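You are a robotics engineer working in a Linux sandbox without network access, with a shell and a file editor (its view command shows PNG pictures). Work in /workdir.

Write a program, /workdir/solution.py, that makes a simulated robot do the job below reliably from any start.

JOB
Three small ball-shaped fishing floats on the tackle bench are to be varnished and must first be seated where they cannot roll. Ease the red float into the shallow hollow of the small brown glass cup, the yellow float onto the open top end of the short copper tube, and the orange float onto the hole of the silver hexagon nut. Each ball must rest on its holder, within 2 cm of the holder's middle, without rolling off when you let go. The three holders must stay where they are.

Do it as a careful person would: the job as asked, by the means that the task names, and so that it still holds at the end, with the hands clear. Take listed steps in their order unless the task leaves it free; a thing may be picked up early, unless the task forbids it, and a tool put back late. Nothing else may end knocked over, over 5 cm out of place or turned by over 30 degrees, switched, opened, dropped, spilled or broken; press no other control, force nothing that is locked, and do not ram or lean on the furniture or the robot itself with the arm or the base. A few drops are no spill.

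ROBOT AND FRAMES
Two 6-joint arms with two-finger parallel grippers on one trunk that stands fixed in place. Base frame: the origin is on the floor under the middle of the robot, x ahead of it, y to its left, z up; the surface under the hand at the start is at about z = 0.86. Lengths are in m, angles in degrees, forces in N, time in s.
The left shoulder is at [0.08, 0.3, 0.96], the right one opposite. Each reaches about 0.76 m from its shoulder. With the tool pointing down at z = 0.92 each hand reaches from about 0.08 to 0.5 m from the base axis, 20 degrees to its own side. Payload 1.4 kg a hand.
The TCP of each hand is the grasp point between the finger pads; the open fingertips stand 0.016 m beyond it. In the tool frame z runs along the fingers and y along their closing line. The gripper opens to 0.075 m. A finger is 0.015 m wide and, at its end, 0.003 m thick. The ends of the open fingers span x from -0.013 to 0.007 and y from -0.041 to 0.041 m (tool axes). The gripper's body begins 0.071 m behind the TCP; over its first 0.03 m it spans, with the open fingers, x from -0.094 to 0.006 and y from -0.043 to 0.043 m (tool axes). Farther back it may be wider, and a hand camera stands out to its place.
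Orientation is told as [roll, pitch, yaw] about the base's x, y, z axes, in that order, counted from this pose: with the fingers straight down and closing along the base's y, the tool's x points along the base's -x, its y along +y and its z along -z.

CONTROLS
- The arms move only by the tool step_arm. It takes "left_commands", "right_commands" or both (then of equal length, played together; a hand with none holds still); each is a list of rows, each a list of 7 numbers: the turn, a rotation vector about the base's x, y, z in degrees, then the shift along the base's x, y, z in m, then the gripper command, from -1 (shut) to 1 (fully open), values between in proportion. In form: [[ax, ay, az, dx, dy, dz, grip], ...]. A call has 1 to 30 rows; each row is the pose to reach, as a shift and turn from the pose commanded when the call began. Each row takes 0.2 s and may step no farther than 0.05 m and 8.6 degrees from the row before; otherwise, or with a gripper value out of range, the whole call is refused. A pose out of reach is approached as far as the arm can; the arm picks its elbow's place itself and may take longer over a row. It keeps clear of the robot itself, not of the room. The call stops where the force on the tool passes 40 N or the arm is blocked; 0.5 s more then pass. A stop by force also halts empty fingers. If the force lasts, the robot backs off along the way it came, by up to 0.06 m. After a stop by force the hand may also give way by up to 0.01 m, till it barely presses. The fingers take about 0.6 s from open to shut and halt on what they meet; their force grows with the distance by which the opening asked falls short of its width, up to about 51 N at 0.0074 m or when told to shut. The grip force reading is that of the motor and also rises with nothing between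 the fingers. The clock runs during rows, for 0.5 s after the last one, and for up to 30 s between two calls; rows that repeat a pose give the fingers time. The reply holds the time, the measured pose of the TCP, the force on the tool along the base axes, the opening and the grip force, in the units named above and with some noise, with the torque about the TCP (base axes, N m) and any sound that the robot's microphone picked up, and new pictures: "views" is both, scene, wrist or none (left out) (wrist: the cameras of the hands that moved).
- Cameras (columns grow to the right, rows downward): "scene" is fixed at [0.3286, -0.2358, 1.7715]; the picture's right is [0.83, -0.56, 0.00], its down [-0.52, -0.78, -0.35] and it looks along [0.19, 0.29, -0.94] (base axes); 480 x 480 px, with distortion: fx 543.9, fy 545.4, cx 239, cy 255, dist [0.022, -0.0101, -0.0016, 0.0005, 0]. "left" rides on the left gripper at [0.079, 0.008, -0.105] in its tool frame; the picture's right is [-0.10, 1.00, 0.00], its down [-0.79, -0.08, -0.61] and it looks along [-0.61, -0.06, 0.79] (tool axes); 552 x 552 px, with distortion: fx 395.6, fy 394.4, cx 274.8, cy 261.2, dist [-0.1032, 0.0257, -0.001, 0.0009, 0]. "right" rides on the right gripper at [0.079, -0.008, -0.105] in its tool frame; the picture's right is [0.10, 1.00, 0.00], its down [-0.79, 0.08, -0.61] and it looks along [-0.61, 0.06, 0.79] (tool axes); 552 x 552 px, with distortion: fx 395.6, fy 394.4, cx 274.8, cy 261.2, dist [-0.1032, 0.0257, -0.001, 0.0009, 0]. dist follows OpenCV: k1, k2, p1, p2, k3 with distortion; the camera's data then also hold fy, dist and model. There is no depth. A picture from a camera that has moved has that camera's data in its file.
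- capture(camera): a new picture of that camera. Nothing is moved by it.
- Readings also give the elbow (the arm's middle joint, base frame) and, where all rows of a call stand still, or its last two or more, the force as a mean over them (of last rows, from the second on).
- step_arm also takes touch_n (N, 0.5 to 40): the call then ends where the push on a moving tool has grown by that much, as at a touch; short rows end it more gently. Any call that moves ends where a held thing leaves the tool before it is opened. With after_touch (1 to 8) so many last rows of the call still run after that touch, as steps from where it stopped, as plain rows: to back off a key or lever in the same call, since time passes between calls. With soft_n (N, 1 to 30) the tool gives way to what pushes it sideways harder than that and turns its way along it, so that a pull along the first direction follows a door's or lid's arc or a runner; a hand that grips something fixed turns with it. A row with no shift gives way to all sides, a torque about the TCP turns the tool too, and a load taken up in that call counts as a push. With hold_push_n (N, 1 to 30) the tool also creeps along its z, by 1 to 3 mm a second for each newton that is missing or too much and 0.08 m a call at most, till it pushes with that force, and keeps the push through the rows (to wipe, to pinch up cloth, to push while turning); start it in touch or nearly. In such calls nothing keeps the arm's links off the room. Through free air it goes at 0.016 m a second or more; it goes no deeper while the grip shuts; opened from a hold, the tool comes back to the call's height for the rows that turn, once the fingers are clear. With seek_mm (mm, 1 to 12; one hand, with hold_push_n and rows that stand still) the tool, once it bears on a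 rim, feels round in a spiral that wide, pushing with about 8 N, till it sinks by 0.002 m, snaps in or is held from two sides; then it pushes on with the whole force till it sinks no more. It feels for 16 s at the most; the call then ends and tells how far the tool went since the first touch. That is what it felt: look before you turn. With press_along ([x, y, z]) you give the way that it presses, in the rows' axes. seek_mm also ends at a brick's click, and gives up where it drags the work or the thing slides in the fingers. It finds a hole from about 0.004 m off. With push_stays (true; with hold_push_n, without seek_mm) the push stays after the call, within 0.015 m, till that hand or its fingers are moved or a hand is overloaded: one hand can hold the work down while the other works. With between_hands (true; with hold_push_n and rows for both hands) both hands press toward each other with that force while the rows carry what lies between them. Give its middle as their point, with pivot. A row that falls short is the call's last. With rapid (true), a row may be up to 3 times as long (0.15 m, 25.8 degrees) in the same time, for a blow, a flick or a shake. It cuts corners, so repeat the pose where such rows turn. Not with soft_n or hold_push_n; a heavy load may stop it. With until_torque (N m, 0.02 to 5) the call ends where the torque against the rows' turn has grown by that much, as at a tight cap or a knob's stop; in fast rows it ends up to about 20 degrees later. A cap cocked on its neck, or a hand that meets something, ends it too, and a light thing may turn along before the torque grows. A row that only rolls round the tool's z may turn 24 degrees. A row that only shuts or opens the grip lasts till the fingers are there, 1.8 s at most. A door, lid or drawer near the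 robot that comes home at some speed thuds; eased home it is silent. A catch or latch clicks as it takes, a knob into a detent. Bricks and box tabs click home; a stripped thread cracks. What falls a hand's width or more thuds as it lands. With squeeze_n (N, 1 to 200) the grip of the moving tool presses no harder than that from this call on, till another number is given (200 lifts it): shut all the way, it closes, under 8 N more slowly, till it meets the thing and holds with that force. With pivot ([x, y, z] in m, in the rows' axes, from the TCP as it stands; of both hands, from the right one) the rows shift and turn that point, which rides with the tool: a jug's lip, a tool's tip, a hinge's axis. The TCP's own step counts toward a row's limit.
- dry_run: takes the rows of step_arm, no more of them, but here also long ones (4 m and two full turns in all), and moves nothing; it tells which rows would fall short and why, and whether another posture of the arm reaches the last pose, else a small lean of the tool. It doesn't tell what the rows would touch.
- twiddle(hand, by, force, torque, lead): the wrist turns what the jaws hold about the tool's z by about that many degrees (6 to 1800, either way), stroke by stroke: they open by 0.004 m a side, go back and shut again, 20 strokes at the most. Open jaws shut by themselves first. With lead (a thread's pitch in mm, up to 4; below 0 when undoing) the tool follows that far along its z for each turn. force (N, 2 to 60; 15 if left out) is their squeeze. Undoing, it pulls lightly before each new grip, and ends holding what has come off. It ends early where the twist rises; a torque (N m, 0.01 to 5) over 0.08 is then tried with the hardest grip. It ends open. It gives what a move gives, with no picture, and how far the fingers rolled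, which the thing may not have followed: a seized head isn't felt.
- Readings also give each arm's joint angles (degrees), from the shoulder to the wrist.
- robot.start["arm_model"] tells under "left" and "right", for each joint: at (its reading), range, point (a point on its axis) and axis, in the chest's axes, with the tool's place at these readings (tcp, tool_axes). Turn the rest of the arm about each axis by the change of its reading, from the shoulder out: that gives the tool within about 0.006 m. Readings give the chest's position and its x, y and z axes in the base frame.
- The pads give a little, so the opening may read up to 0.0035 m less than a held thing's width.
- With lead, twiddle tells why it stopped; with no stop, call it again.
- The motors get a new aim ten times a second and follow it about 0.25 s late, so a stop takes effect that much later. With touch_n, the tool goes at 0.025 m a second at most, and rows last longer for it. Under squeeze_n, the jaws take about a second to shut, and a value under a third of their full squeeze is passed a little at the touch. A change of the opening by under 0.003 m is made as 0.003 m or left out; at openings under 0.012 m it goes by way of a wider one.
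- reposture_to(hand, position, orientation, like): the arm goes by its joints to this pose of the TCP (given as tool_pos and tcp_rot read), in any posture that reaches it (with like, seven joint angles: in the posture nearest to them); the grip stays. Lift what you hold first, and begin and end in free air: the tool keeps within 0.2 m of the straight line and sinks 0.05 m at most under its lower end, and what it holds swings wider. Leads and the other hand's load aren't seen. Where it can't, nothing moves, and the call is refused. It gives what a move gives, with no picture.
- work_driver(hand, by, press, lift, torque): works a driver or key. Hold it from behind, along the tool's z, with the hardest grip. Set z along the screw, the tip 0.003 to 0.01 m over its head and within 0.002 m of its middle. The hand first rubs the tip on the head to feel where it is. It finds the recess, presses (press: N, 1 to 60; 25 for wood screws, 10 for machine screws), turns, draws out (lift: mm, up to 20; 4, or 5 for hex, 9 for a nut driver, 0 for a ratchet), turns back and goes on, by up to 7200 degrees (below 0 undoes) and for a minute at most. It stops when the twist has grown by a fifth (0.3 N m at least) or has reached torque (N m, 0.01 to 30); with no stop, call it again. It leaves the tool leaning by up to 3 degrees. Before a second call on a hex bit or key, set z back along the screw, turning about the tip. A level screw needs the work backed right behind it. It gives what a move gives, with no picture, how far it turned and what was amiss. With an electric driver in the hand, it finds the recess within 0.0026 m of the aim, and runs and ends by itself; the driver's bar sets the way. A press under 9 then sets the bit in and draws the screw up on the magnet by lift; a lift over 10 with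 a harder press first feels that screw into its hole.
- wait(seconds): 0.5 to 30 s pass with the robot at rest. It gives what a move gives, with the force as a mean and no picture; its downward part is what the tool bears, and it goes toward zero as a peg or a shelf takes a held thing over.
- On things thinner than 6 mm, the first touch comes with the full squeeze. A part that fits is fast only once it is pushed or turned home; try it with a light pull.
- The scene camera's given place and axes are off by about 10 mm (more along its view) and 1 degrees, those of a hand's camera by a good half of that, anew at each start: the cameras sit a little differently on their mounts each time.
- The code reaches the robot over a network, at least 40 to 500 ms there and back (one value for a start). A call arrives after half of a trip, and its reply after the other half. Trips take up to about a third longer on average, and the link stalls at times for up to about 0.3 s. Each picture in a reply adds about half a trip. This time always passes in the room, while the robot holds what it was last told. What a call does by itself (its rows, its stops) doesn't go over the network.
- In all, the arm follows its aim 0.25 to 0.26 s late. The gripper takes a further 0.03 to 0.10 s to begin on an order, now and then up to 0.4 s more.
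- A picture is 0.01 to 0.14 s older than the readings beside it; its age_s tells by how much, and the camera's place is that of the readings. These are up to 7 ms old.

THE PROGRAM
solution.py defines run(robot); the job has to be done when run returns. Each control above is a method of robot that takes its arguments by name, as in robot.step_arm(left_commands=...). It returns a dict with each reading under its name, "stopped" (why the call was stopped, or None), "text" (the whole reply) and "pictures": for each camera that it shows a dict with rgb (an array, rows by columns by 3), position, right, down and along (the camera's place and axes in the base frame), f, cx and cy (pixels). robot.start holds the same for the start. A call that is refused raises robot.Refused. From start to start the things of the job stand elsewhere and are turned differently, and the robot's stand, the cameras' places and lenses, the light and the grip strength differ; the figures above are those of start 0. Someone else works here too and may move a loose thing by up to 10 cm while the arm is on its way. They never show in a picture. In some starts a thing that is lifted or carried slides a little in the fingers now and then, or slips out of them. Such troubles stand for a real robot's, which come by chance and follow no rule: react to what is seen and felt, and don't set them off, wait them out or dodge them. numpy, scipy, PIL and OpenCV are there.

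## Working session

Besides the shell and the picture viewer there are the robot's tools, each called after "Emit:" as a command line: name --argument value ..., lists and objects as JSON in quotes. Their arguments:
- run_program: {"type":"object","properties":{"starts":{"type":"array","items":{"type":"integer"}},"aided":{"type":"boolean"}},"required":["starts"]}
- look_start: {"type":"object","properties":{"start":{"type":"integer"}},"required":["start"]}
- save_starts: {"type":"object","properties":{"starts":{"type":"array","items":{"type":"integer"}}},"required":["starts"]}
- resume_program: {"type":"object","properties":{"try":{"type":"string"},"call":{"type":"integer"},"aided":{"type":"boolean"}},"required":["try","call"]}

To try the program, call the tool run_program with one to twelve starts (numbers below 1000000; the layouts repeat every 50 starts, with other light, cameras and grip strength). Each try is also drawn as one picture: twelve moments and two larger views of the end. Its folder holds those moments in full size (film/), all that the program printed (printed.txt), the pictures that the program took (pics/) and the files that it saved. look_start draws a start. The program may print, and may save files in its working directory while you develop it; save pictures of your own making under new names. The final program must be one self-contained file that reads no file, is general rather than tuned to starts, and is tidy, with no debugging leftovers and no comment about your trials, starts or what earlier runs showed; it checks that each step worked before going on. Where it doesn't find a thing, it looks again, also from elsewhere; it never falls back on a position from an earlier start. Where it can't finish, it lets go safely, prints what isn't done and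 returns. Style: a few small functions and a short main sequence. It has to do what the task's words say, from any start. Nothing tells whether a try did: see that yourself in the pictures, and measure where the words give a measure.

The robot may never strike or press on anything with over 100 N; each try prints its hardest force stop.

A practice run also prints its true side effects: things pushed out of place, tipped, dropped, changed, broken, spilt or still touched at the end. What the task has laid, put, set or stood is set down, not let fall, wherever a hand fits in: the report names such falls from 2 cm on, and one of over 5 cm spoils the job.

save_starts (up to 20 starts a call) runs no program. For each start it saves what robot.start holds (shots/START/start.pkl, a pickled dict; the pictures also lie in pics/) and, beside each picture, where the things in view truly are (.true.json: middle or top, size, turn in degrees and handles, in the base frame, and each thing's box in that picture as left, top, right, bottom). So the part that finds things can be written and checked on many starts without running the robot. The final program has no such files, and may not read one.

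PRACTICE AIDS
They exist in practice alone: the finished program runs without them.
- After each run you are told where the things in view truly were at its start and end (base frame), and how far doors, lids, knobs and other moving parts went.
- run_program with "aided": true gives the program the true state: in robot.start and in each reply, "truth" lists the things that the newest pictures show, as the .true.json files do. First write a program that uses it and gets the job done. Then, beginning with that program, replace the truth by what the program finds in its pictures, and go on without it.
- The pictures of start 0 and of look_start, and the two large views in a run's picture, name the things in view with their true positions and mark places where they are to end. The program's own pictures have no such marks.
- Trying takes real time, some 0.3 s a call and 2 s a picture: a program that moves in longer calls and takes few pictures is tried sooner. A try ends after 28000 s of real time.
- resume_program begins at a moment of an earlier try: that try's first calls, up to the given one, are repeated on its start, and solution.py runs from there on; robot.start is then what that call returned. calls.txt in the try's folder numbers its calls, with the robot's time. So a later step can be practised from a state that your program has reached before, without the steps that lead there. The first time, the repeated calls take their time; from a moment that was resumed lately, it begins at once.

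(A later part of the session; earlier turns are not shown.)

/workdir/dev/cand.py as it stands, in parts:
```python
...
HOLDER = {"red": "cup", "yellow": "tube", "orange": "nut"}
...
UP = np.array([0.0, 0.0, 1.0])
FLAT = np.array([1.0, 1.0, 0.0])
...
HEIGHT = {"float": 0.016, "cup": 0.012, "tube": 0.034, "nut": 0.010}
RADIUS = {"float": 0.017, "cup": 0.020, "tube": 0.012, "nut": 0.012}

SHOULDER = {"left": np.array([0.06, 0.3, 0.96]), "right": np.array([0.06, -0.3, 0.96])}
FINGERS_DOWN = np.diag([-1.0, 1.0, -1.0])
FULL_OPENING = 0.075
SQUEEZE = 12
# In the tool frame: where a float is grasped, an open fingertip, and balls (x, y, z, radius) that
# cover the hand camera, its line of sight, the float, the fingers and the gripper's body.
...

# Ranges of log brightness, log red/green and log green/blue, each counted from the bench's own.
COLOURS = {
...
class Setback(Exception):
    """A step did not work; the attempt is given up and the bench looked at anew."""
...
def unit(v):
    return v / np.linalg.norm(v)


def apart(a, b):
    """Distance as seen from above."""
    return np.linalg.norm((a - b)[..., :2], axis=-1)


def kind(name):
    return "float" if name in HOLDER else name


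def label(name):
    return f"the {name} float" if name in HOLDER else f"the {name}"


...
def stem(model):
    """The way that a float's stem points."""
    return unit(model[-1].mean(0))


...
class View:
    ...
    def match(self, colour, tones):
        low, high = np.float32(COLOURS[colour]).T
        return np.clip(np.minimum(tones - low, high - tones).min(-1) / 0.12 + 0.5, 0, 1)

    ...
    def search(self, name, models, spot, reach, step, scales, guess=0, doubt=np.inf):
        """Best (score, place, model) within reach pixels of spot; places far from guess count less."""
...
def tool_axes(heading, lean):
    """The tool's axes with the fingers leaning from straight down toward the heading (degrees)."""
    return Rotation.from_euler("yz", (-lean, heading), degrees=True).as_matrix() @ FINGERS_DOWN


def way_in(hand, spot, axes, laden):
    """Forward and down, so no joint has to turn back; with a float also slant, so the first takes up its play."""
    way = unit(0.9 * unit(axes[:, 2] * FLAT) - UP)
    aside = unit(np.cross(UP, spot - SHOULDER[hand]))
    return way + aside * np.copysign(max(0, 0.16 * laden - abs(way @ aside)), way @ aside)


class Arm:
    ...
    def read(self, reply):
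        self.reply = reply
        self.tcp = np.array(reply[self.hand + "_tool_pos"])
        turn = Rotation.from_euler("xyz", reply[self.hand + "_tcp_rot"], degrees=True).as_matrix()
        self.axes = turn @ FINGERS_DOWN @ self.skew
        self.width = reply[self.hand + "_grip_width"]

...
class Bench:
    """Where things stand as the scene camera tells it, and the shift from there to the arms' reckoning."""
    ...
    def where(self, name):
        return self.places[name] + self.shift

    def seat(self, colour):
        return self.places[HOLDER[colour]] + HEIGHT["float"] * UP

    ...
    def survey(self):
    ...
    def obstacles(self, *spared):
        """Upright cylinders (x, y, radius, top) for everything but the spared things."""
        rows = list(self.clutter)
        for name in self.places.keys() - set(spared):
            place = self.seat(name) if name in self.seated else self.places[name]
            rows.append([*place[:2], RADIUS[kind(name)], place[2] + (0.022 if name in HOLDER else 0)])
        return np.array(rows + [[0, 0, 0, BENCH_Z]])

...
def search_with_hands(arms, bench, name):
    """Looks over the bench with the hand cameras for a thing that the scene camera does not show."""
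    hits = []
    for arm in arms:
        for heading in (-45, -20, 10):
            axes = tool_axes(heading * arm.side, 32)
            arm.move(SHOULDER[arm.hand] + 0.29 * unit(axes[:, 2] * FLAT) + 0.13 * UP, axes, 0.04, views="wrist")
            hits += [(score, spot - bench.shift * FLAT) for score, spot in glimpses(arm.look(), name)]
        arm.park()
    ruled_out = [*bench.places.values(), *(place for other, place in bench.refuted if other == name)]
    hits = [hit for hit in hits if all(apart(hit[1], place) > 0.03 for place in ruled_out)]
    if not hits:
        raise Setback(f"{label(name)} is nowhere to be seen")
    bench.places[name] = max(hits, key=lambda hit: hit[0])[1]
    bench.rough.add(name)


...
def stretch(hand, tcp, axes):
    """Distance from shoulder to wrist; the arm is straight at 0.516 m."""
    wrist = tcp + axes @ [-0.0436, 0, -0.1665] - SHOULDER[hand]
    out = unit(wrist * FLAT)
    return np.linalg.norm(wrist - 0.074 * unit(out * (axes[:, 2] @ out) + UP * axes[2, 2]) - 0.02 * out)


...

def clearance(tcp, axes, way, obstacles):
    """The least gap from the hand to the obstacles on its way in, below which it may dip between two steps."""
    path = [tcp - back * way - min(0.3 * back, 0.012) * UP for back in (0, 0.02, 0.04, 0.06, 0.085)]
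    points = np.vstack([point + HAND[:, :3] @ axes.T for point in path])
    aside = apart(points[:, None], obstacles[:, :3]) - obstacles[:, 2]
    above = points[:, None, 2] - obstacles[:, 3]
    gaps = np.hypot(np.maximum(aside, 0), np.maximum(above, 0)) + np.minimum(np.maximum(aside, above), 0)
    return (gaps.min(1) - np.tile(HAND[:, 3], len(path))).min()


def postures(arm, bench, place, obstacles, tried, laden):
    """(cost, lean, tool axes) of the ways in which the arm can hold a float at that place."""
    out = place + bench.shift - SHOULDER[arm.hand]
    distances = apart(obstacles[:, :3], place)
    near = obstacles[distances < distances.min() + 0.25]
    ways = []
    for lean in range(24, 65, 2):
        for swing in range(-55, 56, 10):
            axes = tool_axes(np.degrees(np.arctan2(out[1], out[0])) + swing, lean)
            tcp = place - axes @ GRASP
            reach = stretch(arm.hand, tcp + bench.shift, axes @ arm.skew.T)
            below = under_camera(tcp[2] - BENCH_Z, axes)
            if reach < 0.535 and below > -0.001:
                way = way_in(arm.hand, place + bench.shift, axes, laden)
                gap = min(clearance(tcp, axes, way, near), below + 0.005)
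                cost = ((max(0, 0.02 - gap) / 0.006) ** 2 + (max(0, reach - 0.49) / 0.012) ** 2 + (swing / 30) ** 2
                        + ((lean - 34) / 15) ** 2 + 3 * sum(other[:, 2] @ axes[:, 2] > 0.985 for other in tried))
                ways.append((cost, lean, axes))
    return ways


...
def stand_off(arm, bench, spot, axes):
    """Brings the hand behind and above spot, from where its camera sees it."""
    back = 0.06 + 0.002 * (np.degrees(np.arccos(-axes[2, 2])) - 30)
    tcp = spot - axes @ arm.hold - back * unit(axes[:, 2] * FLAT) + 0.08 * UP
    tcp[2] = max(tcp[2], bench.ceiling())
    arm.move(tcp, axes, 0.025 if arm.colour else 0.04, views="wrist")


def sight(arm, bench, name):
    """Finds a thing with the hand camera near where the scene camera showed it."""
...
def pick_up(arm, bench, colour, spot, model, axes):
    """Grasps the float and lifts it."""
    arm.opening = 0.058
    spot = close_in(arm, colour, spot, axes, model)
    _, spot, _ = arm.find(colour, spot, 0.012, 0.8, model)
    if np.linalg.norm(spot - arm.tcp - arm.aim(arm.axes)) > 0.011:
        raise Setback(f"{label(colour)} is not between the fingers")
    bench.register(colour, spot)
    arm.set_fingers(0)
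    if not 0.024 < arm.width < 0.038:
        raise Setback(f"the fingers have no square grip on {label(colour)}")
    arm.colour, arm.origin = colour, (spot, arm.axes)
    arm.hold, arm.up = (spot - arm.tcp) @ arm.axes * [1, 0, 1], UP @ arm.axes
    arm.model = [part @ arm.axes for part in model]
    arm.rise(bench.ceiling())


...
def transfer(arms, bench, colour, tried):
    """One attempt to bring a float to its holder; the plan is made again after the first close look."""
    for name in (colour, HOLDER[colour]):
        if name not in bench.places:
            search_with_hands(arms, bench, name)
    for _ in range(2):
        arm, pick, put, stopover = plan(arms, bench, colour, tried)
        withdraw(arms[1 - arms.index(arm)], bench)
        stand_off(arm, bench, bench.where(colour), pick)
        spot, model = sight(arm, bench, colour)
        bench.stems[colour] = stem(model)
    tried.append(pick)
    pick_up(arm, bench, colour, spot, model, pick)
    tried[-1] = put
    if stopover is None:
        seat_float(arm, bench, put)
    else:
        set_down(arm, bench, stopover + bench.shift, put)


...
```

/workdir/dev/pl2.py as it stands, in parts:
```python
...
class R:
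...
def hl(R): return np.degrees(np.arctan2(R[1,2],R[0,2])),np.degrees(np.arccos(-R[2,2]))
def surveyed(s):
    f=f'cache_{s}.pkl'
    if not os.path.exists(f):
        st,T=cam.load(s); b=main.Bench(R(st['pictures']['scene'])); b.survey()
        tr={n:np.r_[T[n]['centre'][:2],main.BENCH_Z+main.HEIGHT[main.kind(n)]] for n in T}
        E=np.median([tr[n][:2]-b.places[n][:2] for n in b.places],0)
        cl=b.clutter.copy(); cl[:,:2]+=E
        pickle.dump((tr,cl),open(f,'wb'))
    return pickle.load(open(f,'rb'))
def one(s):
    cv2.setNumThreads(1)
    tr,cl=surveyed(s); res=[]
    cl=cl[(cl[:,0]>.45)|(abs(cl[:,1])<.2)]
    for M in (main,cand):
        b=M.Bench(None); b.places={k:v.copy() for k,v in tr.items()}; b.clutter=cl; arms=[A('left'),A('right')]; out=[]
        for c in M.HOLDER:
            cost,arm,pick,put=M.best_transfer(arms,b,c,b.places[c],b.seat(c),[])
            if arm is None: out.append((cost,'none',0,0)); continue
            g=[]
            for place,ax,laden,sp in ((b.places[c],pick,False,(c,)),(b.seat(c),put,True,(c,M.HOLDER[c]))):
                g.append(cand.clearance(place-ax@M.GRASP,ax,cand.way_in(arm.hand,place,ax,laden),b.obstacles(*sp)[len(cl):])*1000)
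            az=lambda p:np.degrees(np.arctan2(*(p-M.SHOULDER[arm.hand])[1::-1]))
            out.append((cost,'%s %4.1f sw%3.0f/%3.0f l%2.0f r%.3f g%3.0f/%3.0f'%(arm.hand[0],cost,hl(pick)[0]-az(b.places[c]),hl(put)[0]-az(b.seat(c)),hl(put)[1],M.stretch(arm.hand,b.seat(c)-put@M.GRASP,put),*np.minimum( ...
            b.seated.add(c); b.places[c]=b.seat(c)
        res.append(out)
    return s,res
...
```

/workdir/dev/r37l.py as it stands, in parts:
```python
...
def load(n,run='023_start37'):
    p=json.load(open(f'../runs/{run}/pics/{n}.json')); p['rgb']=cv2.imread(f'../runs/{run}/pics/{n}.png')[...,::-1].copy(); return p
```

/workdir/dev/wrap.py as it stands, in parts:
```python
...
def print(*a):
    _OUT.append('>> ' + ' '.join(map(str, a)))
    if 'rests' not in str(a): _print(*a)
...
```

```bash
cd /workdir/dev && export OMP_NUM_THREADS=1 OPENBLAS_NUM_THREADS=1 && rm cache_*.pkl && python - <<'EOF'
s=open('cand.py').read()
def rep(a,b):
    global s
    assert s.count(a)==1,(s.count(a),a); s=s.replace(a,b)
i=s.index('# In the tool frame: where a float'); j=s.index('# Ranges of log')
s=s[:i]+'''# In the tool frame: where a float is grasped, an open fingertip, and balls (x, y, z, radius) that cover
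# the hand camera, its line of sight, the float and the gripper's body, and a finger from its inner face.
GRASP = np.array([0.0, 0.0, 0.008])
FINGERTIP = np.array([0.006, 0.0395, 0.016])
HAND = np.array([[0.085, 0, -0.113, 0.015], [0.04, 0, -0.11, 0.012], [0.051, 0, -0.065, 0.004],
                 [0.028, 0, -0.032, 0.004], [0, 0, 0.008, 0.017], [0, 0.08, -0.11, 0.012], [0, -0.08, -0.11, 0.012]])
FINGER = np.array([[0, 0.001, 0.008, 0.007], [0, 0.008, -0.03, 0.012], [0, 0.019, -0.075, 0.012],
                   [-0.035, 0.019, -0.07, 0.012]])

'''+s[j:]
i=s.index('def clearance('); j=s.index('def postures(')
s=s[:i]+'''def swept(tcp, axes, way, laden):
    """Balls (x, y, z, radius) that cover the hand on its way in, below which it may dip between two steps."""
    for back in (0, 0.02, 0.04, 0.06, 0.085):
        finger = FINGER + [0, RADIUS["float"] if laden and back else PICK_OPENING / 2, 0, 0]
        balls = np.vstack([HAND, finger, finger * [1, -1, 1, 1]])
        yield np.c_[tcp - back * way - min(0.3 * back, 0.012) * UP + balls[:, :3] @ axes.T, balls[:, 3]]


def clearance(balls, obstacles):
    """The least gap between balls and upright cylinders."""
    aside = apart(balls[:, None], obstacles) - obstacles[:, 2]
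    above = balls[:, None, 2] - obstacles[:, 3]
    gaps = np.hypot(np.maximum(aside, 0), np.maximum(above, 0)) + np.minimum(np.maximum(aside, above), 0)
    return (gaps.min(1) - balls[:, 3]).min()


'''+s[j:]
rep('gap = min(clearance(tcp, axes, way, near), below + 0.005)','gap = min(clearance(np.vstack([*swept(tcp, axes, way, laden)]), near), below + 0.005)')
rep('FULL_OPENING = 0.075\n','FULL_OPENING = 0.075\nPICK_OPENING = 0.058\n')
rep('arm.opening = 0.058','arm.opening = PICK_OPENING')
open('cand.py','w').write(s)

s=open('pl2.py').read()
s=s.replace('''st,T=cam.load(s); b=main.Bench(R(st['pictures']['scene'])); b.survey()''','''T=cam.load(s)[1]; b=main.Bench(R(scene(s))); b.survey()''')
s=s.replace('def surveyed(s):','''def scene(s):
    import json
    f=sorted(g for k in (s,s+50,s+100) for g in glob.glob(f'/workdir/runs/01[4-9]_start{k}/pics/*_scene.json')+glob.glob(f'/workdir/runs/02*_start{k}/pics/*_scene.json') if '/000_' not in g and int(g.split('/')[-1][:3])<12)[-1]
    p=json.load(open(f)); p['rgb']=cv2.imread(f[:-4]+'png')[...,::-1].copy(); return p
def surveyed(s):''')
s=s.replace("    cl=cl[(cl[:,0]>.45)|(abs(cl[:,1])<.2)]\n","")
s=s.replace('''g.append(cand.clearance(place-ax@M.GRASP,ax,cand.way_in(arm.hand,place,ax,laden),b.obstacles(*sp)[len(cl):])*1000)''','''B=np.vstack([*cand.swept(place-ax@M.GRASP,ax,cand.way_in(arm.hand,place,ax,laden),laden)]); G=[cand.clearance(x[None],b.obstacles(*sp)[len(cl):])*1000 for x in B]; g.append(min(G)); w.append(divmod(int(np.argmin(G)),len(B)//5))''').replace('g=[]','g=[]; w=[]').replace("*np.minimum(g,99)),*g))","*np.minimum(g,99))+str(w[np.argmin(g)]),*g))")
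open('pl2.py','w').write(s)
EOF
time python pl2.py
```

```text
 4 red    l 11.2 sw 10/  0 l40 r0.493 g  2/ 41(3, 4)  |  l 17.8 sw 15/ -5 l40 r0.494 g  2/ 49(2, 7)
 4 yellow l  8.2 sw 10/  0 l34 r0.430 g -1/ 82(2, 11)  |  l 10.4 sw-55/ -5 l34 r0.430 g  4/ 80(0, 11)
 9 red    r  7.8 sw-40/  0 l48 r0.495 g 16/ 13(2, 0)  |  r 11.6 sw-45/ -5 l48 r0.496 g 19/ 18(2, 0)
14 yellow l  6.3 sw  0/ 10 l48 r0.498 g 78/ 33(0, 2)  |  l 12.1 sw  5/  5 l48 r0.496 g 81/ 26(0, 2)
16 red    r  9.7 sw -0/  0 l54 r0.517 g 20/ 31(0, 12)  |  r 10.0 sw -5/ -5 l54 r0.517 g 22/ 24(0, 12)
17 red    r  5.1 sw-40/ 20 l50 r0.497 g 12/ 25(1, 11)  |  r  6.3 sw-35/-25 l52 r0.495 g 13/ 27(1, 11)
18 orange r  3.2 sw  0/ 20 l50 r0.494 g 99/ 17(0, 7)  |  r  3.1 sw -5/ 15 l48 r0.497 g 99/ 15(0, 7)
20 red    l  1.2 sw  0/ 30 l32 r0.484 g 42/ 14(2, 7)  |  r  1.0 sw -5/ 15 l32 r0.491 g 60/ 15(0, 8)
21 red    r  1.0 sw 30/ -0 l36 r0.487 g 16/ 60(1, 11)  |  r  1.1 sw 15/ -5 l34 r0.496 g 15/ 58(0, 11)
22 orange r 28.2 sw  0/-10 l58 r0.519 g 99/ 99(0, 5)  |  r 28.1 sw -5/-15 l58 r0.522 g 99/ 94(0, 5)
23 red    l 14.0 sw-20/  0 l56 r0.520 g 20/ 72(0, 1)  |  l 14.6 sw-25/ -5 l56 r0.521 g 28/ 92(0, 13)
24 red    l  1.2 sw-10/  0 l42 r0.498 g 13/ 51(2, 8)  |  l  2.5 sw -5/ -5 l42 r0.499 g 14/ 68(1, 8)
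26 red    r  7.1 sw-10/ 10 l54 r0.505 g 14/ 43(0, 12)  |  r  7.5 sw-15/  5 l54 r0.503 g 17/ 32(0, 12)
28 red    l 17.2 sw-40/  0 l52 r0.508 g  2/ 75(0, 12)  |  l 18.5 sw-45/  5 l50 r0.516 g  3/ 65(0, 11)
34 red    r  9.5 sw  0/ 10 l50 r0.499 g 24/ 43(0, 4)  |  r 14.0 sw -5/  5 l50 r0.497 g 24/ 39(0, 4)
35 red    r  7.6 sw-10/  0 l48 r0.492 g 16/ 25(2, 12)  |  r 12.4 sw -5/  5 l48 r0.492 g 18/ 25(2, 12)
36 red    l  5.8 sw-10/ 10 l46 r0.494 g 17/ 48(0, 0)  |  l  9.8 sw -5/  5 l46 r0.492 g 16/ 37(0, 0)
37 orange r  3.0 sw  0/  0 l34 r0.493 g 99/ -1(3, 4)  |  r  5.0 sw -5/  5 l34 r0.494 g 99/  7(1, 8)
38 red    r  5.7 sw  0/ 10 l36 r0.497 g  4/ 13(3, 7)  |  r  8.0 sw -5/  5 l38 r0.487 g  4/ 14(3, 7)
[-1. -1.  2.  2.  4. 12. 13. 13. 13. 14. 14. 16. 16. 16. 17. 17. 17. 18.
 19. 19.]
[ 2.  3.  4.  4.  7. 13. 14. 14. 15. 15. 15. 16. 17. 18. 18. 18. 19. 19.
 19. 20.]
real	2m30.169s
user	4m48.656s
sys	0m1.367s
```

```bash
cd /workdir/dev && export OMP_NUM_THREADS=1 OPENBLAS_NUM_THREADS=1 && cat > land.py <<'EOF'
from cand import *
import pl2
for s,c,laden in [(4,'red',0),(4,'yellow',0),(28,'red',0),(38,'red',0),(37,'orange',1)]:
    tr,cl=pl2.surveyed(s); b=Bench(None); b.places=dict(tr); b.clutter=cl
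    for o in HOLDER:
        if o==c: break
        b.seated.add(o); b.places[o]=b.seat(o)
    place=b.seat(c) if laden else b.places[c]; ob=b.obstacles(c,HOLDER[c]) if laden else b.obstacles(c)
    print(s,c,place[:2].round(3),'goal',b.seat(c)[:2].round(3),{n:((p-place)[:2]*1000).round().tolist() for n,p in b.places.items() if 0<apart(p,place)<.1})
    for hand in SHOULDER:
        out=place-SHOULDER[hand]; az=np.degrees(np.arctan2(out[1],out[0]))
        for lean in (34,46):
            for f in (0.9,0.4):
                row=[]
                for sw in range(-85,86,10):
                    ax=tool_axes(az+sw,lean); tcp=place-ax@GRASP
                    way=unit(f*unit(ax[:,2]*FLAT)-UP); aside=unit(np.cross(UP,out)); way=way+aside*np.copysign(max(0,.16*laden-abs(way@aside)),way@aside)
                    row.append('  .' if stretch(hand,tcp,ax)>.515 else '%3.0f'%min(99,1000*clearance(np.vstack([*swept(tcp,ax,way,laden)]),ob)))
                print('   ',hand[0],'az%4.0f'%az,lean,f,' '.join(row))
EOF
python land.py
```

```text
4 red [ 0.448 -0.003] goal [0.669 0.198] {'yellow': [22.0, 62.0], 'orange': [-35.0, 52.0], 'nut': [61.0, 1.0]}
    l az -38 34 0.9  -2  -3  -3  -1   2  -2  -5  -5  -4  -0   2  -1  -2  -2  -1   3   9  10
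    l az -38 34 0.4  -2  -2  -1   3   9   2  -3  -4  -0   2   5   1  -2  -2  -1   3   9  10
    l az -38 46 0.9  -6  -9  -9  -5   1  -3  -9  -9  -7  -0  -3  -7  -8  -7  -3   4   9  10
    l az -38 46 0.4  -6  -8  -8  -5   2  -2  -6  -7  -6   1  -3  -7  -8  -7  -3   4   9  10
    r az  37 34 0.9  -4  -2   3   0  -2  -2  -2   1   6   9  12  15  16  14  13  14  15  15
    r az  37 34 0.4  -2   1   5   2  -1  -2  -2   1   6   9  12  15  16  14  13  14  17  20
    r az  37 46 0.9  -9  -2   0  -5  -8  -8  -6   0   8   9  12  15  16  14  13  14  15  15
    r az  37 46 0.4  -6  -2   0  -5  -8  -8  -6   0   8   9  12  15  16  14  13  14  17  20
4 yellow [0.47  0.059] goal [0.555 0.165] {'orange': [-57.0, -10.0], 'nut': [39.0, -61.0]}
    l az -30 34 0.9  14   9   6   4   1  -2  -2  -5  -6  -3  -2  -5  -8  -8  -5  -2  -3  -6
    l az -30 34 0.4  14   9   6   4   1  -2  -2  -2  -2   1   5  -3  -8  -8  -3   4   2  -2
    l az -30 46 0.9   8   9   6   4   2  -5  -8  -8  -8  -7  -2  -5 -10 -10  -5  -2  -6  -8
    l az -30 46 0.4   8   9   6   4   2  -5  -8  -8  -8  -7  -0  -6 -10 -10  -6   0  -6  -8
    r az  41 34 0.9   .   .  -3  -3  -6  -8  -7  -5  -2  -4  -6  -5  -2  -2   2   4   .   .
    r az  41 34 0.4   .   .   2   3  -4  -8  -7  -2   5   1  -2  -2  -2  -2   2   4   .   .
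    r az  41 46 0.9   .   .  -6  -3  -6 -11 -10  -5  -2  -7  -8  -8  -8  -4   3   4   .   .
    r az  41 46 0.4   .   .  -6   1  -6 -11 -10  -5  -1  -7  -8  -8  -8  -4   3   4   .   .
28 red [0.515 0.008] goal [0.682 0.016] {'yellow': [-56.0, -12.0]}
    l az -33 34 0.9   .   .   7   4   3  -1  -2  -4  -7  -6  -1  -4  -6  -8  -6  -4   .   .
    l az -33 34 0.4   .   .   7   4   3  -1  -2  -2  -2  -1   4   0  -6  -8  -6   0   .   .
    l az -33 46 0.9   .   .   7   4   3  -2  -7  -8  -8  -8  -4  -4  -9 -12  -9  -4   .   .
    l az -33 46 0.4   .   .   7   4   3  -2  -7  -8  -8  -8  -4  -2  -8 -12  -8  -1   .   .
    r az  34 34 0.9   .   .   .  -3  -3  -6  -8  -8  -5  -2  -5  -7  -5  -2  -2   .   .   .
    r az  34 34 0.4   .   .   .   2   2  -5  -8  -8  -2   6   0  -2  -2  -2  -2   .   .   .
    r az  34 46 0.9   .   .  -8  -6  -3  -7 -12 -10  -5  -2  -7  -8  -8  -8  -4   3   .   .
    r az  34 46 0.4   .   .  -8  -6   1  -6 -12 -10  -4  -2  -7  -8  -8  -8  -4   3   .   .
38 red [0.54  0.077] goal [ 0.615 -0.069] {'yellow': [-67.0, -9.0]}
    l az -25 34 0.9   .  16  14   9   4   1   0   2   4   4   1  -1  -2  -0   3   4   4   .
    l az -25 34 0.4   .  16  14   9   4   1   0   2   6  12   6   2   1   4   9   9   4   .
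    l az -25 46 0.9   .  14  14  11   3  -2  -5  -5  -1   2  -0  -9  -9  -6   3   1  -4   .
    l az -25 46 0.4   .  14  14  11   3  -2  -5  -5  -1   5   1  -6  -6  -3   6   1  -4   .
    r az  38 34 0.9   .   .   .   .   .   .   .   0   4   4   3   .   .   .   .   .   .   .
    r az  38 34 0.4   .   .   .   .   .   .   .   5  11   7   3   .   .   .   .   .   .   .
    r az  38 46 0.9   .   .   .   .  -4  -9  -9  -3   2  -0  -5  -6  -3  -6   .   .   .   .
    r az  38 46 0.4   .   .   .   .  -1  -6  -6  -1   6  -0  -5  -6  -3  -6   .   .   .   .
37 orange [ 0.588 -0.035] goal [ 0.588 -0.035] {'red': [-68.0, 3.0], 'cup': [-68.0, 3.0]}
    l az -32 34 0.9   .   .   .   .   .   .   .   .   .   .   .   .   .   .   .   .   .   .
    l az -32 34 0.4   .   .   .   .   .   .   .   .   .   .   .   .   .   .   .   .   .   .
    l az -32 46 0.9   .   .   .   .   .  -4  -6  -5  -0  -1  -3 -11 -11   .   .   .   .   .
    l az -32 46 0.4   .   .   .   .   .  -4  -6  -5  -0   6  -2  -8  -7   .   .   .   .   .
    r az  27 34 0.9   .   .   .   .   .  -3  -3  -1  -1   7   3  -0  -1   .   .   .   .   .
    r az  27 34 0.4   .   .   .   .   .   2   2   3   8   8   3  -0  -1   .   .   .   .   .
    r az  27 46 0.9   .   .   .  -0  -2 -11 -11  -4  -1   0  -5  -6  -4   1   5   .   .   .
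    r az  27 46 0.4   .   .   .   6   0  -7  -8  -3   5   0  -5  -6  -4   1   8   .   .   .
```

```bash
cd /workdir/dev && export OMP_NUM_THREADS=1 OPENBLAS_NUM_THREADS=1 && python - <<'EOF'
import glob,re,numpy as np
rows=[]
for f in sorted(glob.glob('../runs/01[6-9]*/out.txt')+glob.glob('../runs/02*/out.txt')):
    L=open(f).read().split('\n'); n=0
    for i,l in enumerate(L):
        if 'seat_float/stand_off' in l: n=0
        if 'seat_float/close_in/advance' in l:
            n+=1
            if n==3:
                miss=[float(x) for x in re.search(r'miss \[(.*?)\]',l).group(1).split()]
                for m in L[i+1:i+5]:
                    g=re.match(r'\s+locate (nut|cup|tube) ([\d.-]+)',m)
                    if g: rows.append((g.group(1),float(g.group(2)),miss[2],f.split('/')[-2])); break
for k in ('cup','tube','nut'):
    r=sorted([x[1:] for x in rows if x[0]==k]); print(k,len(r),r[:8],np.median([x[0] for x in r]))
EOF
```

```text
cup 29 [(1.61, 1.4, '017_start54'), (1.81, -0.2, '024_start37'), (1.82, -0.1, '020_start111'), (1.86, -0.7, '016_start9'), (1.87, 0.3, '018_start111'), (1.89, -0.5, '024_start37'), (1.95, 0.2, '016_start19'), (1.99, -2.1, '024_start87')] 2.25
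tube 27 [(1.9, -6.3, '016_start19'), (2.06, -2.1, '017_start63'), (2.29, -1.6, '016_start17'), (2.34, -3.5, '017_start58'), (2.43, 0.3, '017_start64'), (2.46, -0.9, '020_start111'), (2.48, 0.5, '024_start37'), (2.57, -0.3, '016_start16')] 2.68
nut 28 [(0.47, -8.5, '024_start37'), (0.47, -4.3, '024_start37'), (1.11, -0.9, '016_start17'), (1.14, -1.1, '018_start115'), (1.29, -0.2, '017_start54'), (1.32, -0.9, '018_start111'), (1.53, 0.2, '016_start0'), (1.55, -1.5, '024_start37')] 1.8250000000000002
```

```bash
cd /workdir/dev && export OMP_NUM_THREADS=1 OPENBLAS_NUM_THREADS=1 && python - <<'EOF'
s=open('cand.py').read()
def rep(a,b):
    global s
    assert s.count(a)==1,(s.count(a),a); s=s.replace(a,b)
rep('''            rows.append([*place[:2], RADIUS[kind(name)], place[2] + (0.022 if name in HOLDER else 0)])
''','''            tiers = FLOAT_TIERS if name in HOLDER else [(RADIUS[name], 0)]
            rows += [[*place[:2], radius, place[2] + top] for radius, top in tiers]
''')
rep('''RADIUS = {"float": 0.017, "cup": 0.020, "tube": 0.012, "nut": 0.012}
''','''RADIUS = {"float": 0.017, "cup": 0.020, "tube": 0.012, "nut": 0.012}
# A float with its stem as cylinders: (radius, top above its middle).
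FLOAT_TIERS = [(0.017, 0.009), (0.011, 0.015), (0.005, 0.023)]
''')
rep('''    if not hits:
        raise Setback(f"{label(name)} is nowhere to be seen")
''','''    if not hits:
        bench.refuted = [(other, place) for other, place in bench.refuted if other != name]
        raise Setback(f"{label(name)} is nowhere to be seen")
''')
rep('''        stand_off(arm, bench, bench.where(colour), pick)
        spot, model = sight(arm, bench, colour)
        bench.stems[colour] = stem(model)
    tried.append(pick)
''','''        stand_off(arm, bench, bench.where(colour), pick)
        spot, model = sight(arm, bench, colour)
        bench.stems[colour] = stem(model)
    tried.append(pick)
''')
open('cand.py','w').write(s)
s=open('pl2.py').read()
s=s.replace("b.obstacles(*sp)[len(cl):]","cand.Bench.obstacles(b,*sp)[len(cl):]")
open('pl2.py','w').write(s)
EOF
python land.py | grep -v " 0.4 "; python pl2.py
```

```text
4 red [ 0.448 -0.003] goal [0.669 0.198] {'yellow': [22.0, 62.0], 'orange': [-35.0, 52.0], 'nut': [61.0, 1.0]}
    l az -38 34 0.9   6   0   2   5   7   6   1  -1   5   7   6   4   4   5   6   9   9  10
    l az -38 46 0.9   1  -3  -2   1   5   1  -5  -6  -2   5   2   1   0   2   6   9   9  10
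    r az  37 34 0.9   2   6   7   4   3   4   6   7   9   9  12  15  16  14  13  14  15  15
    r az  37 46 0.9  -4   2   4   1   1   1   4   7   9   9  12  15  16  14  13  14  15  15
4 yellow [0.47  0.059] goal [0.555 0.165] {'orange': [-57.0, -10.0], 'nut': [39.0, -61.0]}
    l az -30 34 0.9  14   9   6   4   4   2   1   1   0   2   4   1  -1  -1   1   3   3   0
    l az -30 46 0.9   8   9   6   4   4   2  -1  -4  -2   0   4  -4  -5  -5  -4   3   1  -2
    r az  41 34 0.9   .   .   3   3   1  -1  -0   1   4   2   0   1   1   2   4   4   .   .
    r az  41 46 0.9   .   .   1   3  -5  -5  -5  -3   4   0  -3  -4  -0   2   4   4   .   .
28 red [0.515 0.008] goal [0.682 0.016] {'yellow': [-56.0, -12.0]}
    l az -33 34 0.9   .   .   7   4   3   3   1   1  -0   1   4   2  -0  -2  -0   2   .   .
    l az -33 46 0.9   .   .   7   4   3   3   1  -4  -4   0   2  -1  -5  -6  -5  -0   .   .
    r az  34 34 0.9   .   .   .   3   2   0  -1  -1   1   4   2  -0   1   0   2   .   .   .
    r az  34 46 0.9   .   .  -2   1   2  -5  -6  -5  -3   4   0  -4  -4  -0   2   3   .   .
38 red [0.54  0.077] goal [ 0.615 -0.069] {'yellow': [-67.0, -9.0]}
    l az -25 34 0.9   .  16  14  14  12  10   8   7   8  11  10   4   1   8  11   9   7   .
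    l az -25 46 0.9   .  14  14  14   5   4   4   3   3   7   4  -2  -2   0   8   5   2   .
    r az  38 34 0.9   .   .   .   .   .   .   .   9  12   8   7   .   .   .   .   .   .   .
    r az  38 46 0.9   .   .   .   .   3  -2  -2   4   9   4   3   4   6   1   .   .   .   .
37 orange [ 0.588 -0.035] goal [ 0.588 -0.035] {'red': [-68.0, 3.0], 'cup': [-68.0, 3.0]}
    l az -32 34 0.9   .   .   .   .   .   .   .   .   .   .   .   .   .   .   .   .   .   .
    l az -32 46 0.9   .   .   .   .   .   5   3   4   7   7   2  -4  -4   .   .   .   .   .
    r az  27 34 0.9   .   .   .   .   .   2   1   7   8  14  11   9   9   .   .   .   .   .
    r az  27 46 0.9   .   .   .   7   2  -4  -4   2   6   8   4   3   4   8   5   .   .   .
 4 red    l 11.2 sw 10/  0 l40 r0.493 g  7/ 41(3, 7)  |  l 13.3 sw  5/ -5 l40 r0.494 g  7/ 49(2, 4)
 4 yellow l  8.2 sw 10/  0 l34 r0.430 g  4/ 83(2, 11)  |  l  7.8 sw 15/ -5 l34 r0.430 g  4/ 81(2, 4)
 9 red    r  7.8 sw-40/  0 l48 r0.495 g 20/ 18(2, 0)  |  r 11.0 sw-35/ -5 l48 r0.496 g 17/ 25(0, 12)
14 yellow l  6.3 sw  0/ 10 l48 r0.498 g 78/ 39(0, 2)  |  l 12.1 sw  5/  5 l48 r0.496 g 81/ 33(0, 2)
16 red    r  9.7 sw -0/  0 l54 r0.517 g 23/ 31(0, 12)  |  r 10.0 sw -5/ -5 l54 r0.517 g 26/ 24(0, 0)
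17 red    r  5.1 sw-40/ 20 l50 r0.497 g 12/ 28(1, 11)  |  r  5.2 sw 35/ 15 l48 r0.500 g 14/ 19(0, 3)
18 orange r  3.2 sw  0/ 20 l50 r0.494 g 99/ 17(0, 7)  |  r  3.1 sw -5/ 15 l48 r0.497 g 99/ 15(0, 7)
21 red    r  1.0 sw 30/ -0 l36 r0.487 g 16/ 68(1, 11)  |  r  1.1 sw 15/ -5 l34 r0.496 g 15/ 66(0, 11)
22 orange r 28.2 sw  0/-10 l58 r0.519 g 99/ 99(0, 5)  |  r 28.1 sw -5/-15 l58 r0.522 g 99/ 99(0, 5)
23 red    l 14.0 sw-20/  0 l56 r0.520 g 22/ 78(0, 0)  |  l 14.6 sw-25/ -5 l56 r0.521 g 32/ 97(1, 2)
26 red    r  7.1 sw-10/ 10 l54 r0.505 g 18/ 43(0, 12)  |  r  7.3 sw  5/  5 l54 r0.503 g 16/ 32(0, 12)
28 red    l 17.2 sw-40/  0 l52 r0.508 g  4/ 79(0, 11)  |  l 16.4 sw-35/ -5 l52 r0.509 g  3/ 97(1, 11)
34 red    r  9.5 sw  0/ 10 l50 r0.499 g 24/ 45(0, 4)  |  r 14.0 sw -5/  5 l50 r0.497 g 24/ 45(0, 4)
35 red    r  7.6 sw-10/  0 l48 r0.492 g 25/ 25(2, 12)  |  r 12.2 sw -5/  5 l48 r0.492 g 20/ 25(0, 2)
36 red    l  5.8 sw-10/ 10 l46 r0.494 g 20/ 48(0, 0)  |  l  9.3 sw -5/  5 l46 r0.492 g 19/ 37(0, 0)
37 orange r  3.0 sw  0/  0 l34 r0.493 g 99/  8(3, 4)  |  r  1.1 sw -5/  5 l34 r0.494 g 99/ 14(1, 8)
38 red    r  5.7 sw  0/ 10 l36 r0.497 g 10/ 21(3, 7)  |  r  2.2 sw -5/  5 l38 r0.487 g 12/ 21(3, 7)
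[ 4.  4.  7.  8. 10. 12. 16. 17. 18. 18. 19. 19. 20. 20. 20. 20. 21. 22.
 22. 22.]
[ 3.  4.  7. 12. 14. 14. 15. 15. 16. 16. 17. 18. 19. 19. 19. 20. 20. 20.
 20. 20.]
```

```bash
cd /workdir && sed -n 55,60p runs/024_start37/calls.txt; python - <<'EOF'
import pickle,numpy as np
L=pickle.load(open('/workdir/runs/024_start37/log.pkl','rb'))
for k in (56,57,58,59): print(k,L[k][1]['time_s'],L[k][1]['right_joint angles'],L[k][1]['right_tcp_rot'],L[k][1]['right_tool_pos'],L[k][1]['state']['aim'].round(4))
EOF
cat > dev/x_step.py <<'EOF'
import numpy as np
N=int('NNN'); ROWS=int('RRR')
def show(r):
    print(r['time_s'],r['right_tool_pos'],r['right_joint angles'],r['right_wrist_force'],[(x.get('middle') or x.get('centre')) for x in r.get('truth',[]) if x['name']=='bobber'][-2:])
def run(robot):
    show(robot.start)
    d=np.array([0.031,0.0048,-0.0319])/N
    for k in range(N):
        rows=[[0,0,0,*(d*min(j/ROWS,1)).tolist(),-1] for j in range(1,ROWS+2)]
        show(robot.step_arm(right_commands=rows,views='wrist'))
EOF
sed 's/NNN/8/;s/RRR/2/' dev/x_step.py > solution.py
```

```text
55 150.4 s step_arm
56 153.4 s step_arm
57 157.9 s step_arm
58 161.0 s step_arm
59 163.7 s step_arm
60 166.8 s step_arm
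56 153.4 [25.9, 37.1, 0.0, 56.0, 53.0, 90.2, -0.3] [-0.4, -33.8, 26.3] [0.5321, -0.0713, 0.9929] [ 0.5322 -0.0676  0.982 ]
57 157.9 [28.3, 40.6, 0.0, 59.9, 46.6, 90.7, 1.4] [0.2, -32.9, 26.7] [0.5334, -0.0461, 0.9489] [ 0.5329 -0.0489  0.9498]
58 161.0 [27.4, 49.2, 0.0, 51.1, 46.2, 90.5, 0.7] [0.0, -33.6, 26.6] [0.5648, -0.0397, 0.9235] [ 0.5644 -0.0413  0.917 ]
59 163.7 [26.9, 54.0, 0.0, 48.3, 45.5, 90.1, 0.2] [0.0, -32.2, 26.7] [0.5744, -0.0397, 0.8943] [ 0.5799 -0.0404  0.9028]
```

Emit:
resume_program --try "024_start37" --call 57 --aided true

```text
start 37: the program ran to its end; ended at 172 s after 8 calls; force stops 0; side effects: bobber is still touched; picture: runs/026_start37/film.png
truly, at the start (base frame, m): bobber middle [0.467, 0.061, 0.876], turned 14.0 degrees; copper coupler middle [0.651, 0.166, 0.877], turned 57.0 degrees; bobber middle [0.374, 0.032, 0.876], turned 30.0 degrees; caster cup middle [0.52, -0.032, 0.866], turned -37.0 degrees; bobber middle [0.494, -0.2, 0.876], turned 55.0 degrees; hex nut middle [0.588, -0.035, 0.865], turned 40.0 degrees; reel cloth middle [0.42, -0.36, 0.86], its own corners [[0.513, -0.457, 0.86], [0.506, -0.257, 0.86], [0.327, -0.263, 0.86], [0.334, -0.463, 0.86]], 100% lying open; paint brush middle [0.38, 0.299, 0.868], turned 90.0 degrees; varnish tin middle [0.63, -0.241, 0.895], turned 0.0 degrees; sanding block middle [0.42, 0.519, 0.875], turned 90.0 degrees; right top tackle chest drawer middle [0.564, -0.109, 0.703], slid to 0.0 (shut 0.0, open 0.385); middle top tackle chest drawer middle [0.565, 0.305, 0.702], slid to 0.0 (shut 0.0, open 0.385); spooler crank middle [0.62, 0.366, 0.977], turned to 0.0 degrees (shut 0.0, open 360.0); dock lamp switch middle [0.745, -0.341, 0.938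], turned to -0.0 degrees (shut 0.0, open 50.0); dock lamp middle [0.771, -0.312, 1.0], turned -90.0 degrees; battery pack middle [0.77, -0.19, 0.905], turned 0.0 degrees
truly, at the end (base frame, m): bobber middle [0.652, 0.167, 0.91], turned 32.0 degrees; copper coupler middle [0.651, 0.166, 0.877], turned 57.0 degrees; bobber middle [0.528, -0.031, 0.892], turned 36.0 degrees; caster cup middle [0.52, -0.032, 0.866], turned -37.0 degrees; bobber middle [0.561, -0.035, 0.92], turned 68.0 degrees; hex nut middle [0.588, -0.035, 0.865], turned 40.0 degrees; charger switch middle [0.7, 0.01, 0.879], turned to -0.0 degrees (shut 0.0, open 50.0); paint brush middle [0.38, 0.299, 0.868], turned 90.0 degrees; sanding block middle [0.42, 0.519, 0.875], turned 90.0 degrees; varnish tin middle [0.63, -0.241, 0.895], turned 0.0 degrees; right top tackle chest drawer middle [0.564, -0.109, 0.703], slid to 0.0 (shut 0.0, open 0.385); battery pack middle [0.77, -0.19, 0.905], turned 0.0 degrees; spooler crank middle [0.62, 0.366, 0.977], turned to 0.0 degrees (shut 0.0, open 360.0); pack charger cord middle [0.906, -0.084, 0.89]; dock lamp switch middle [0.745, -0.341, 0.938], turned to -0.0 degrees (shut 0.0, open 50.0); reel cloth middle [0.42, -0.36, 0.86], its own corners [[0.513, -0.457, 0.86], [0.506, -0.257, 0.86], [0.327, -0.263, 0.86], [0.334, -0.463, 0.86]], 100% lying open
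truly, parts that move: right top tackle chest drawer slides from 0 (shut) to 385 (open) mm: 0 at the start, 0 to 0 on the way, 0 at the end; middle top tackle chest drawer slides from 0 (shut) to 385 (open) mm: 0 at the start, 0 to 0 on the way, 0 at the end; spooler crank turns from 0 (shut) to 360 (open) degrees: 0 at the start, 0 to 0 on the way, 0 at the end; dock lamp switch turns from 0 (shut) to 50 (open) degrees: -0 at the start, -0 to -0 on the way, -0 at the end; charger switch turns from 0 (shut) to 50 (open) degrees: -0 at the start, -0 to -0 on the way, -0 at the end; right second tackle chest drawer slides from 0 (shut) to 385 (open) mm: 0 at the start, 0 to 0 on the way, 0 at the end
157.9 [0.5335, -0.0459, 0.949] [28.3, 40.6, 0.0, 59.9, 46.6, 90.7, 1.4] [0.6, 0.1, 0.4] [[0.522, -0.032, 0.888], [0.531, -0.045, 0.945]]
159.6 [0.5353, -0.0457, 0.9449] [28.2, 41.4, 0.0, 59.5, 46.5, 90.7, 1.3] [-3.8, -2.0, -0.1] [[0.522, -0.032, 0.888], [0.532, -0.044, 0.941]]
161.2 [0.5384, -0.0446, 0.9408] [28.2, 42.4, 0.0, 58.7, 46.3, 90.7, 1.3] [-4.2, -2.2, -1.4] [[0.522, -0.032, 0.888], [0.535, -0.043, 0.936]]
162.8 [0.5418, -0.0441, 0.9347] [28.1, 43.6, 0.0, 57.9, 46.1, 90.7, 1.3] [-6.7, -3.0, -1.8] [[0.522, -0.032, 0.888], [0.538, -0.041, 0.93]]
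164.6 [0.546, -0.042, 0.9321] [28.0, 44.8, 0.0, 56.6, 46.1, 90.6, 1.2] [-6.0, -2.2, -0.6] [[0.522, -0.032, 0.888], [0.542, -0.039, 0.928]]
166.2 [0.55, -0.0419, 0.928] [27.9, 45.7, 0.0, 55.8, 45.8, 90.6, 1.1] [-5.0, -0.9, -0.9] [[0.522, -0.032, 0.888], [0.546, -0.039, 0.924]]
167.9 [0.5532, -0.0406, 0.9245] [27.9, 46.8, 0.0, 54.7, 45.9, 90.7, 1.1] [-6.2, -3.2, 0.0] [[0.522, -0.032, 0.888], [0.549, -0.038, 0.92]]
169.6 [0.5581, -0.0391, 0.9246] [27.8, 47.8, 0.0, 53.0, 45.9, 90.6, 1.0] [-6.4, -3.3, -0.5] [[0.524, -0.032, 0.889], [0.554, -0.036, 0.921]]
171.2 [0.5645, -0.0381, 0.924] [27.6, 48.9, 0.0, 51.6, 45.5, 90.6, 0.8] [-7.4, -2.3, 0.4] [[0.528, -0.031, 0.892], [0.561, -0.035, 0.92]]
```

```bash
cd /workdir && cp dev/main.py solution.py; ls runs/026_start37 runs/026_start37/film runs/026_start37/pics | tail -40
```

```text
calls.txt
film
film.png
pics
printed.txt
solution.py

runs/026_start37/film:
00_0s.png
01_18s.png
02_31s.png
03_50s.png
04_65s.png
05_79s.png
06_91s.png
07_102s.png
08_115s.png
09_138s.png
10_158s.png
11_172s.png

runs/026_start37/pics:
079_right.json
079_right.png
081_right.json
081_right.png
082_right.json
082_right.png
083_right.json
083_right.png
084_right.json
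084_right.png
085_right.json
085_right.png
086_right.json
086_right.png
088_right.json
088_right.png
089_right.json
089_right.png
```

View /workdir/runs/026_start37/film.png

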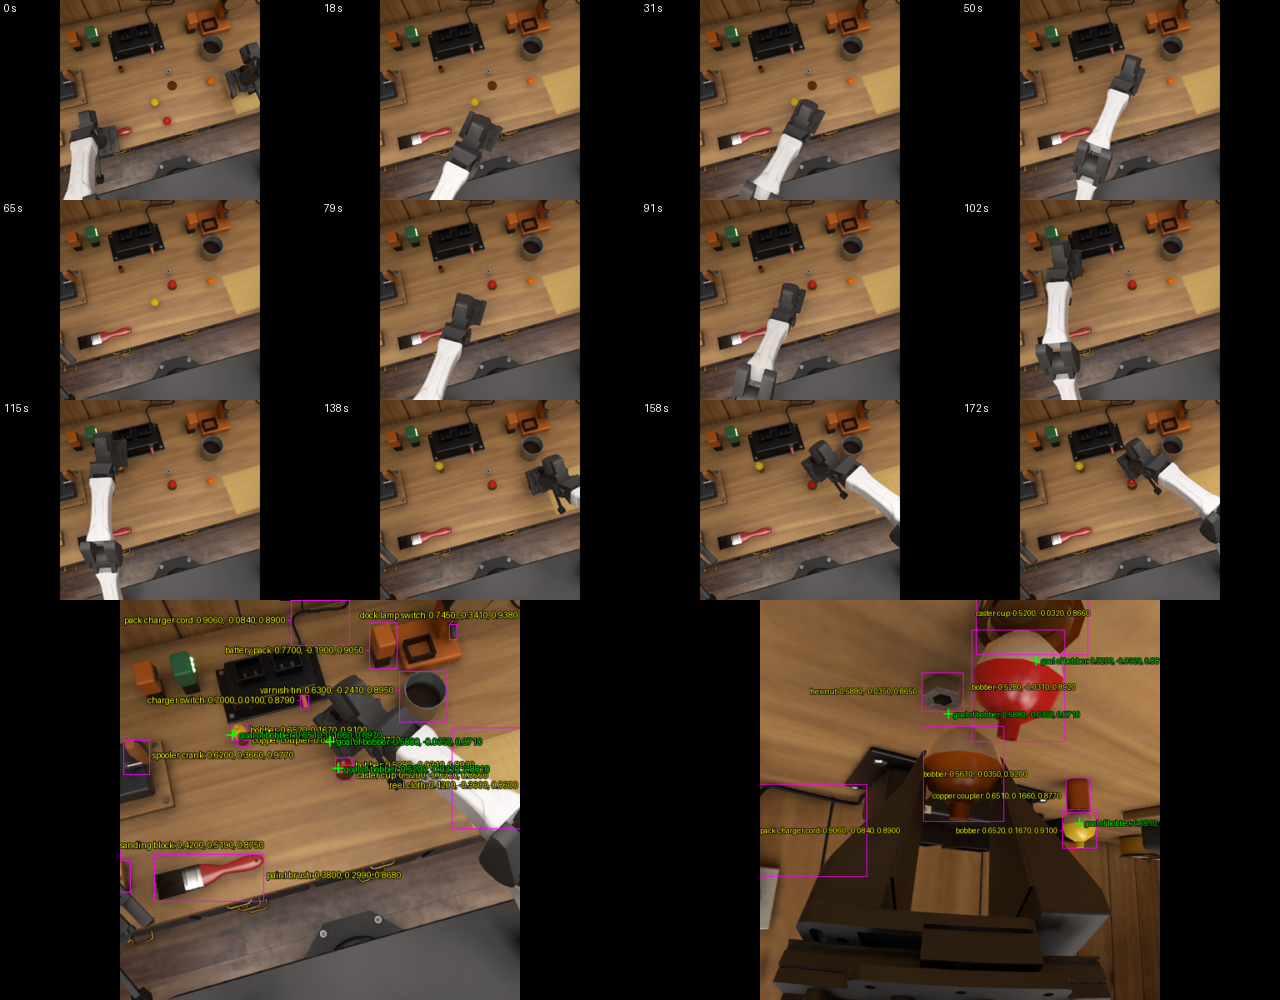

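```bash
cd /workdir && cat > solution.py <<'EOF'
import numpy as np
def balls(r):
    B=[np.array(x.get('middle') or x.get('centre')) for x in r.get('truth',[]) if x['name']=='bobber']
    red=[b for b in B if np.linalg.norm(b-[.522,-.032,.888])<.02 and b[2]<.897]
    held=min(B,key=lambda b:np.linalg.norm(b-r['right_tool_pos']))
    return (red[0] if red else None),held
def run(robot):
    r=robot.start
    def go(p,n=3):
        d=p-np.array(r['right_tool_pos'])
        return robot.step_arm(right_commands=[[0,0,0,*(d*min(j/n,1)).tolist(),-1] for j in range(1,n+2)],views='wrist')
    h=np.radians(26.5); f=np.array([np.cos(h),np.sin(h),0]); l=np.array([-f[1],f[0],0]); up=np.array([0,0,1.])
    off=np.array(r['right_tool_pos'])-balls(r)[1]
    red0=balls(r)[0]
    for back,lat in [(.024,.017),(.035,.017),(.05,.017),(.035,0),(.05,0),(.035,.03),(.05,.03),(.035,-.017),(.07,.017)]:
        p=red0+back*f-lat*l+off
        r=go(np.array(r['right_tool_pos'])*[1,1,0]+up*(p[2]+.065)); r=go(p+.06*up); r=go(p+.05*up)
        red1=balls(r)[0]
        if red1 is None: print('red not seen'); red1=red0
        for dz in np.arange(.044,.004,-.003):
            r=go(p+dz*up,1); red,held=balls(r)
            hit=red is not None and np.linalg.norm(red-red1)>.0005
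            if hit or r['right_tool_pos'][2]-p[2]-dz>.006: break
        d=red1-held
        print((back,lat),'hit' if hit else 'none','red rel. to held: fwd %.0f left %.0f up %.0f'%(d@f*1e3,d@l*1e3,d[2]*1e3),'red',red1,red,'miss z %.1f'%((r['right_tool_pos'][2]-p[2]-dz)*1e3),r['right_tcp_rot'])
EOF
```

```text
(no output)
```

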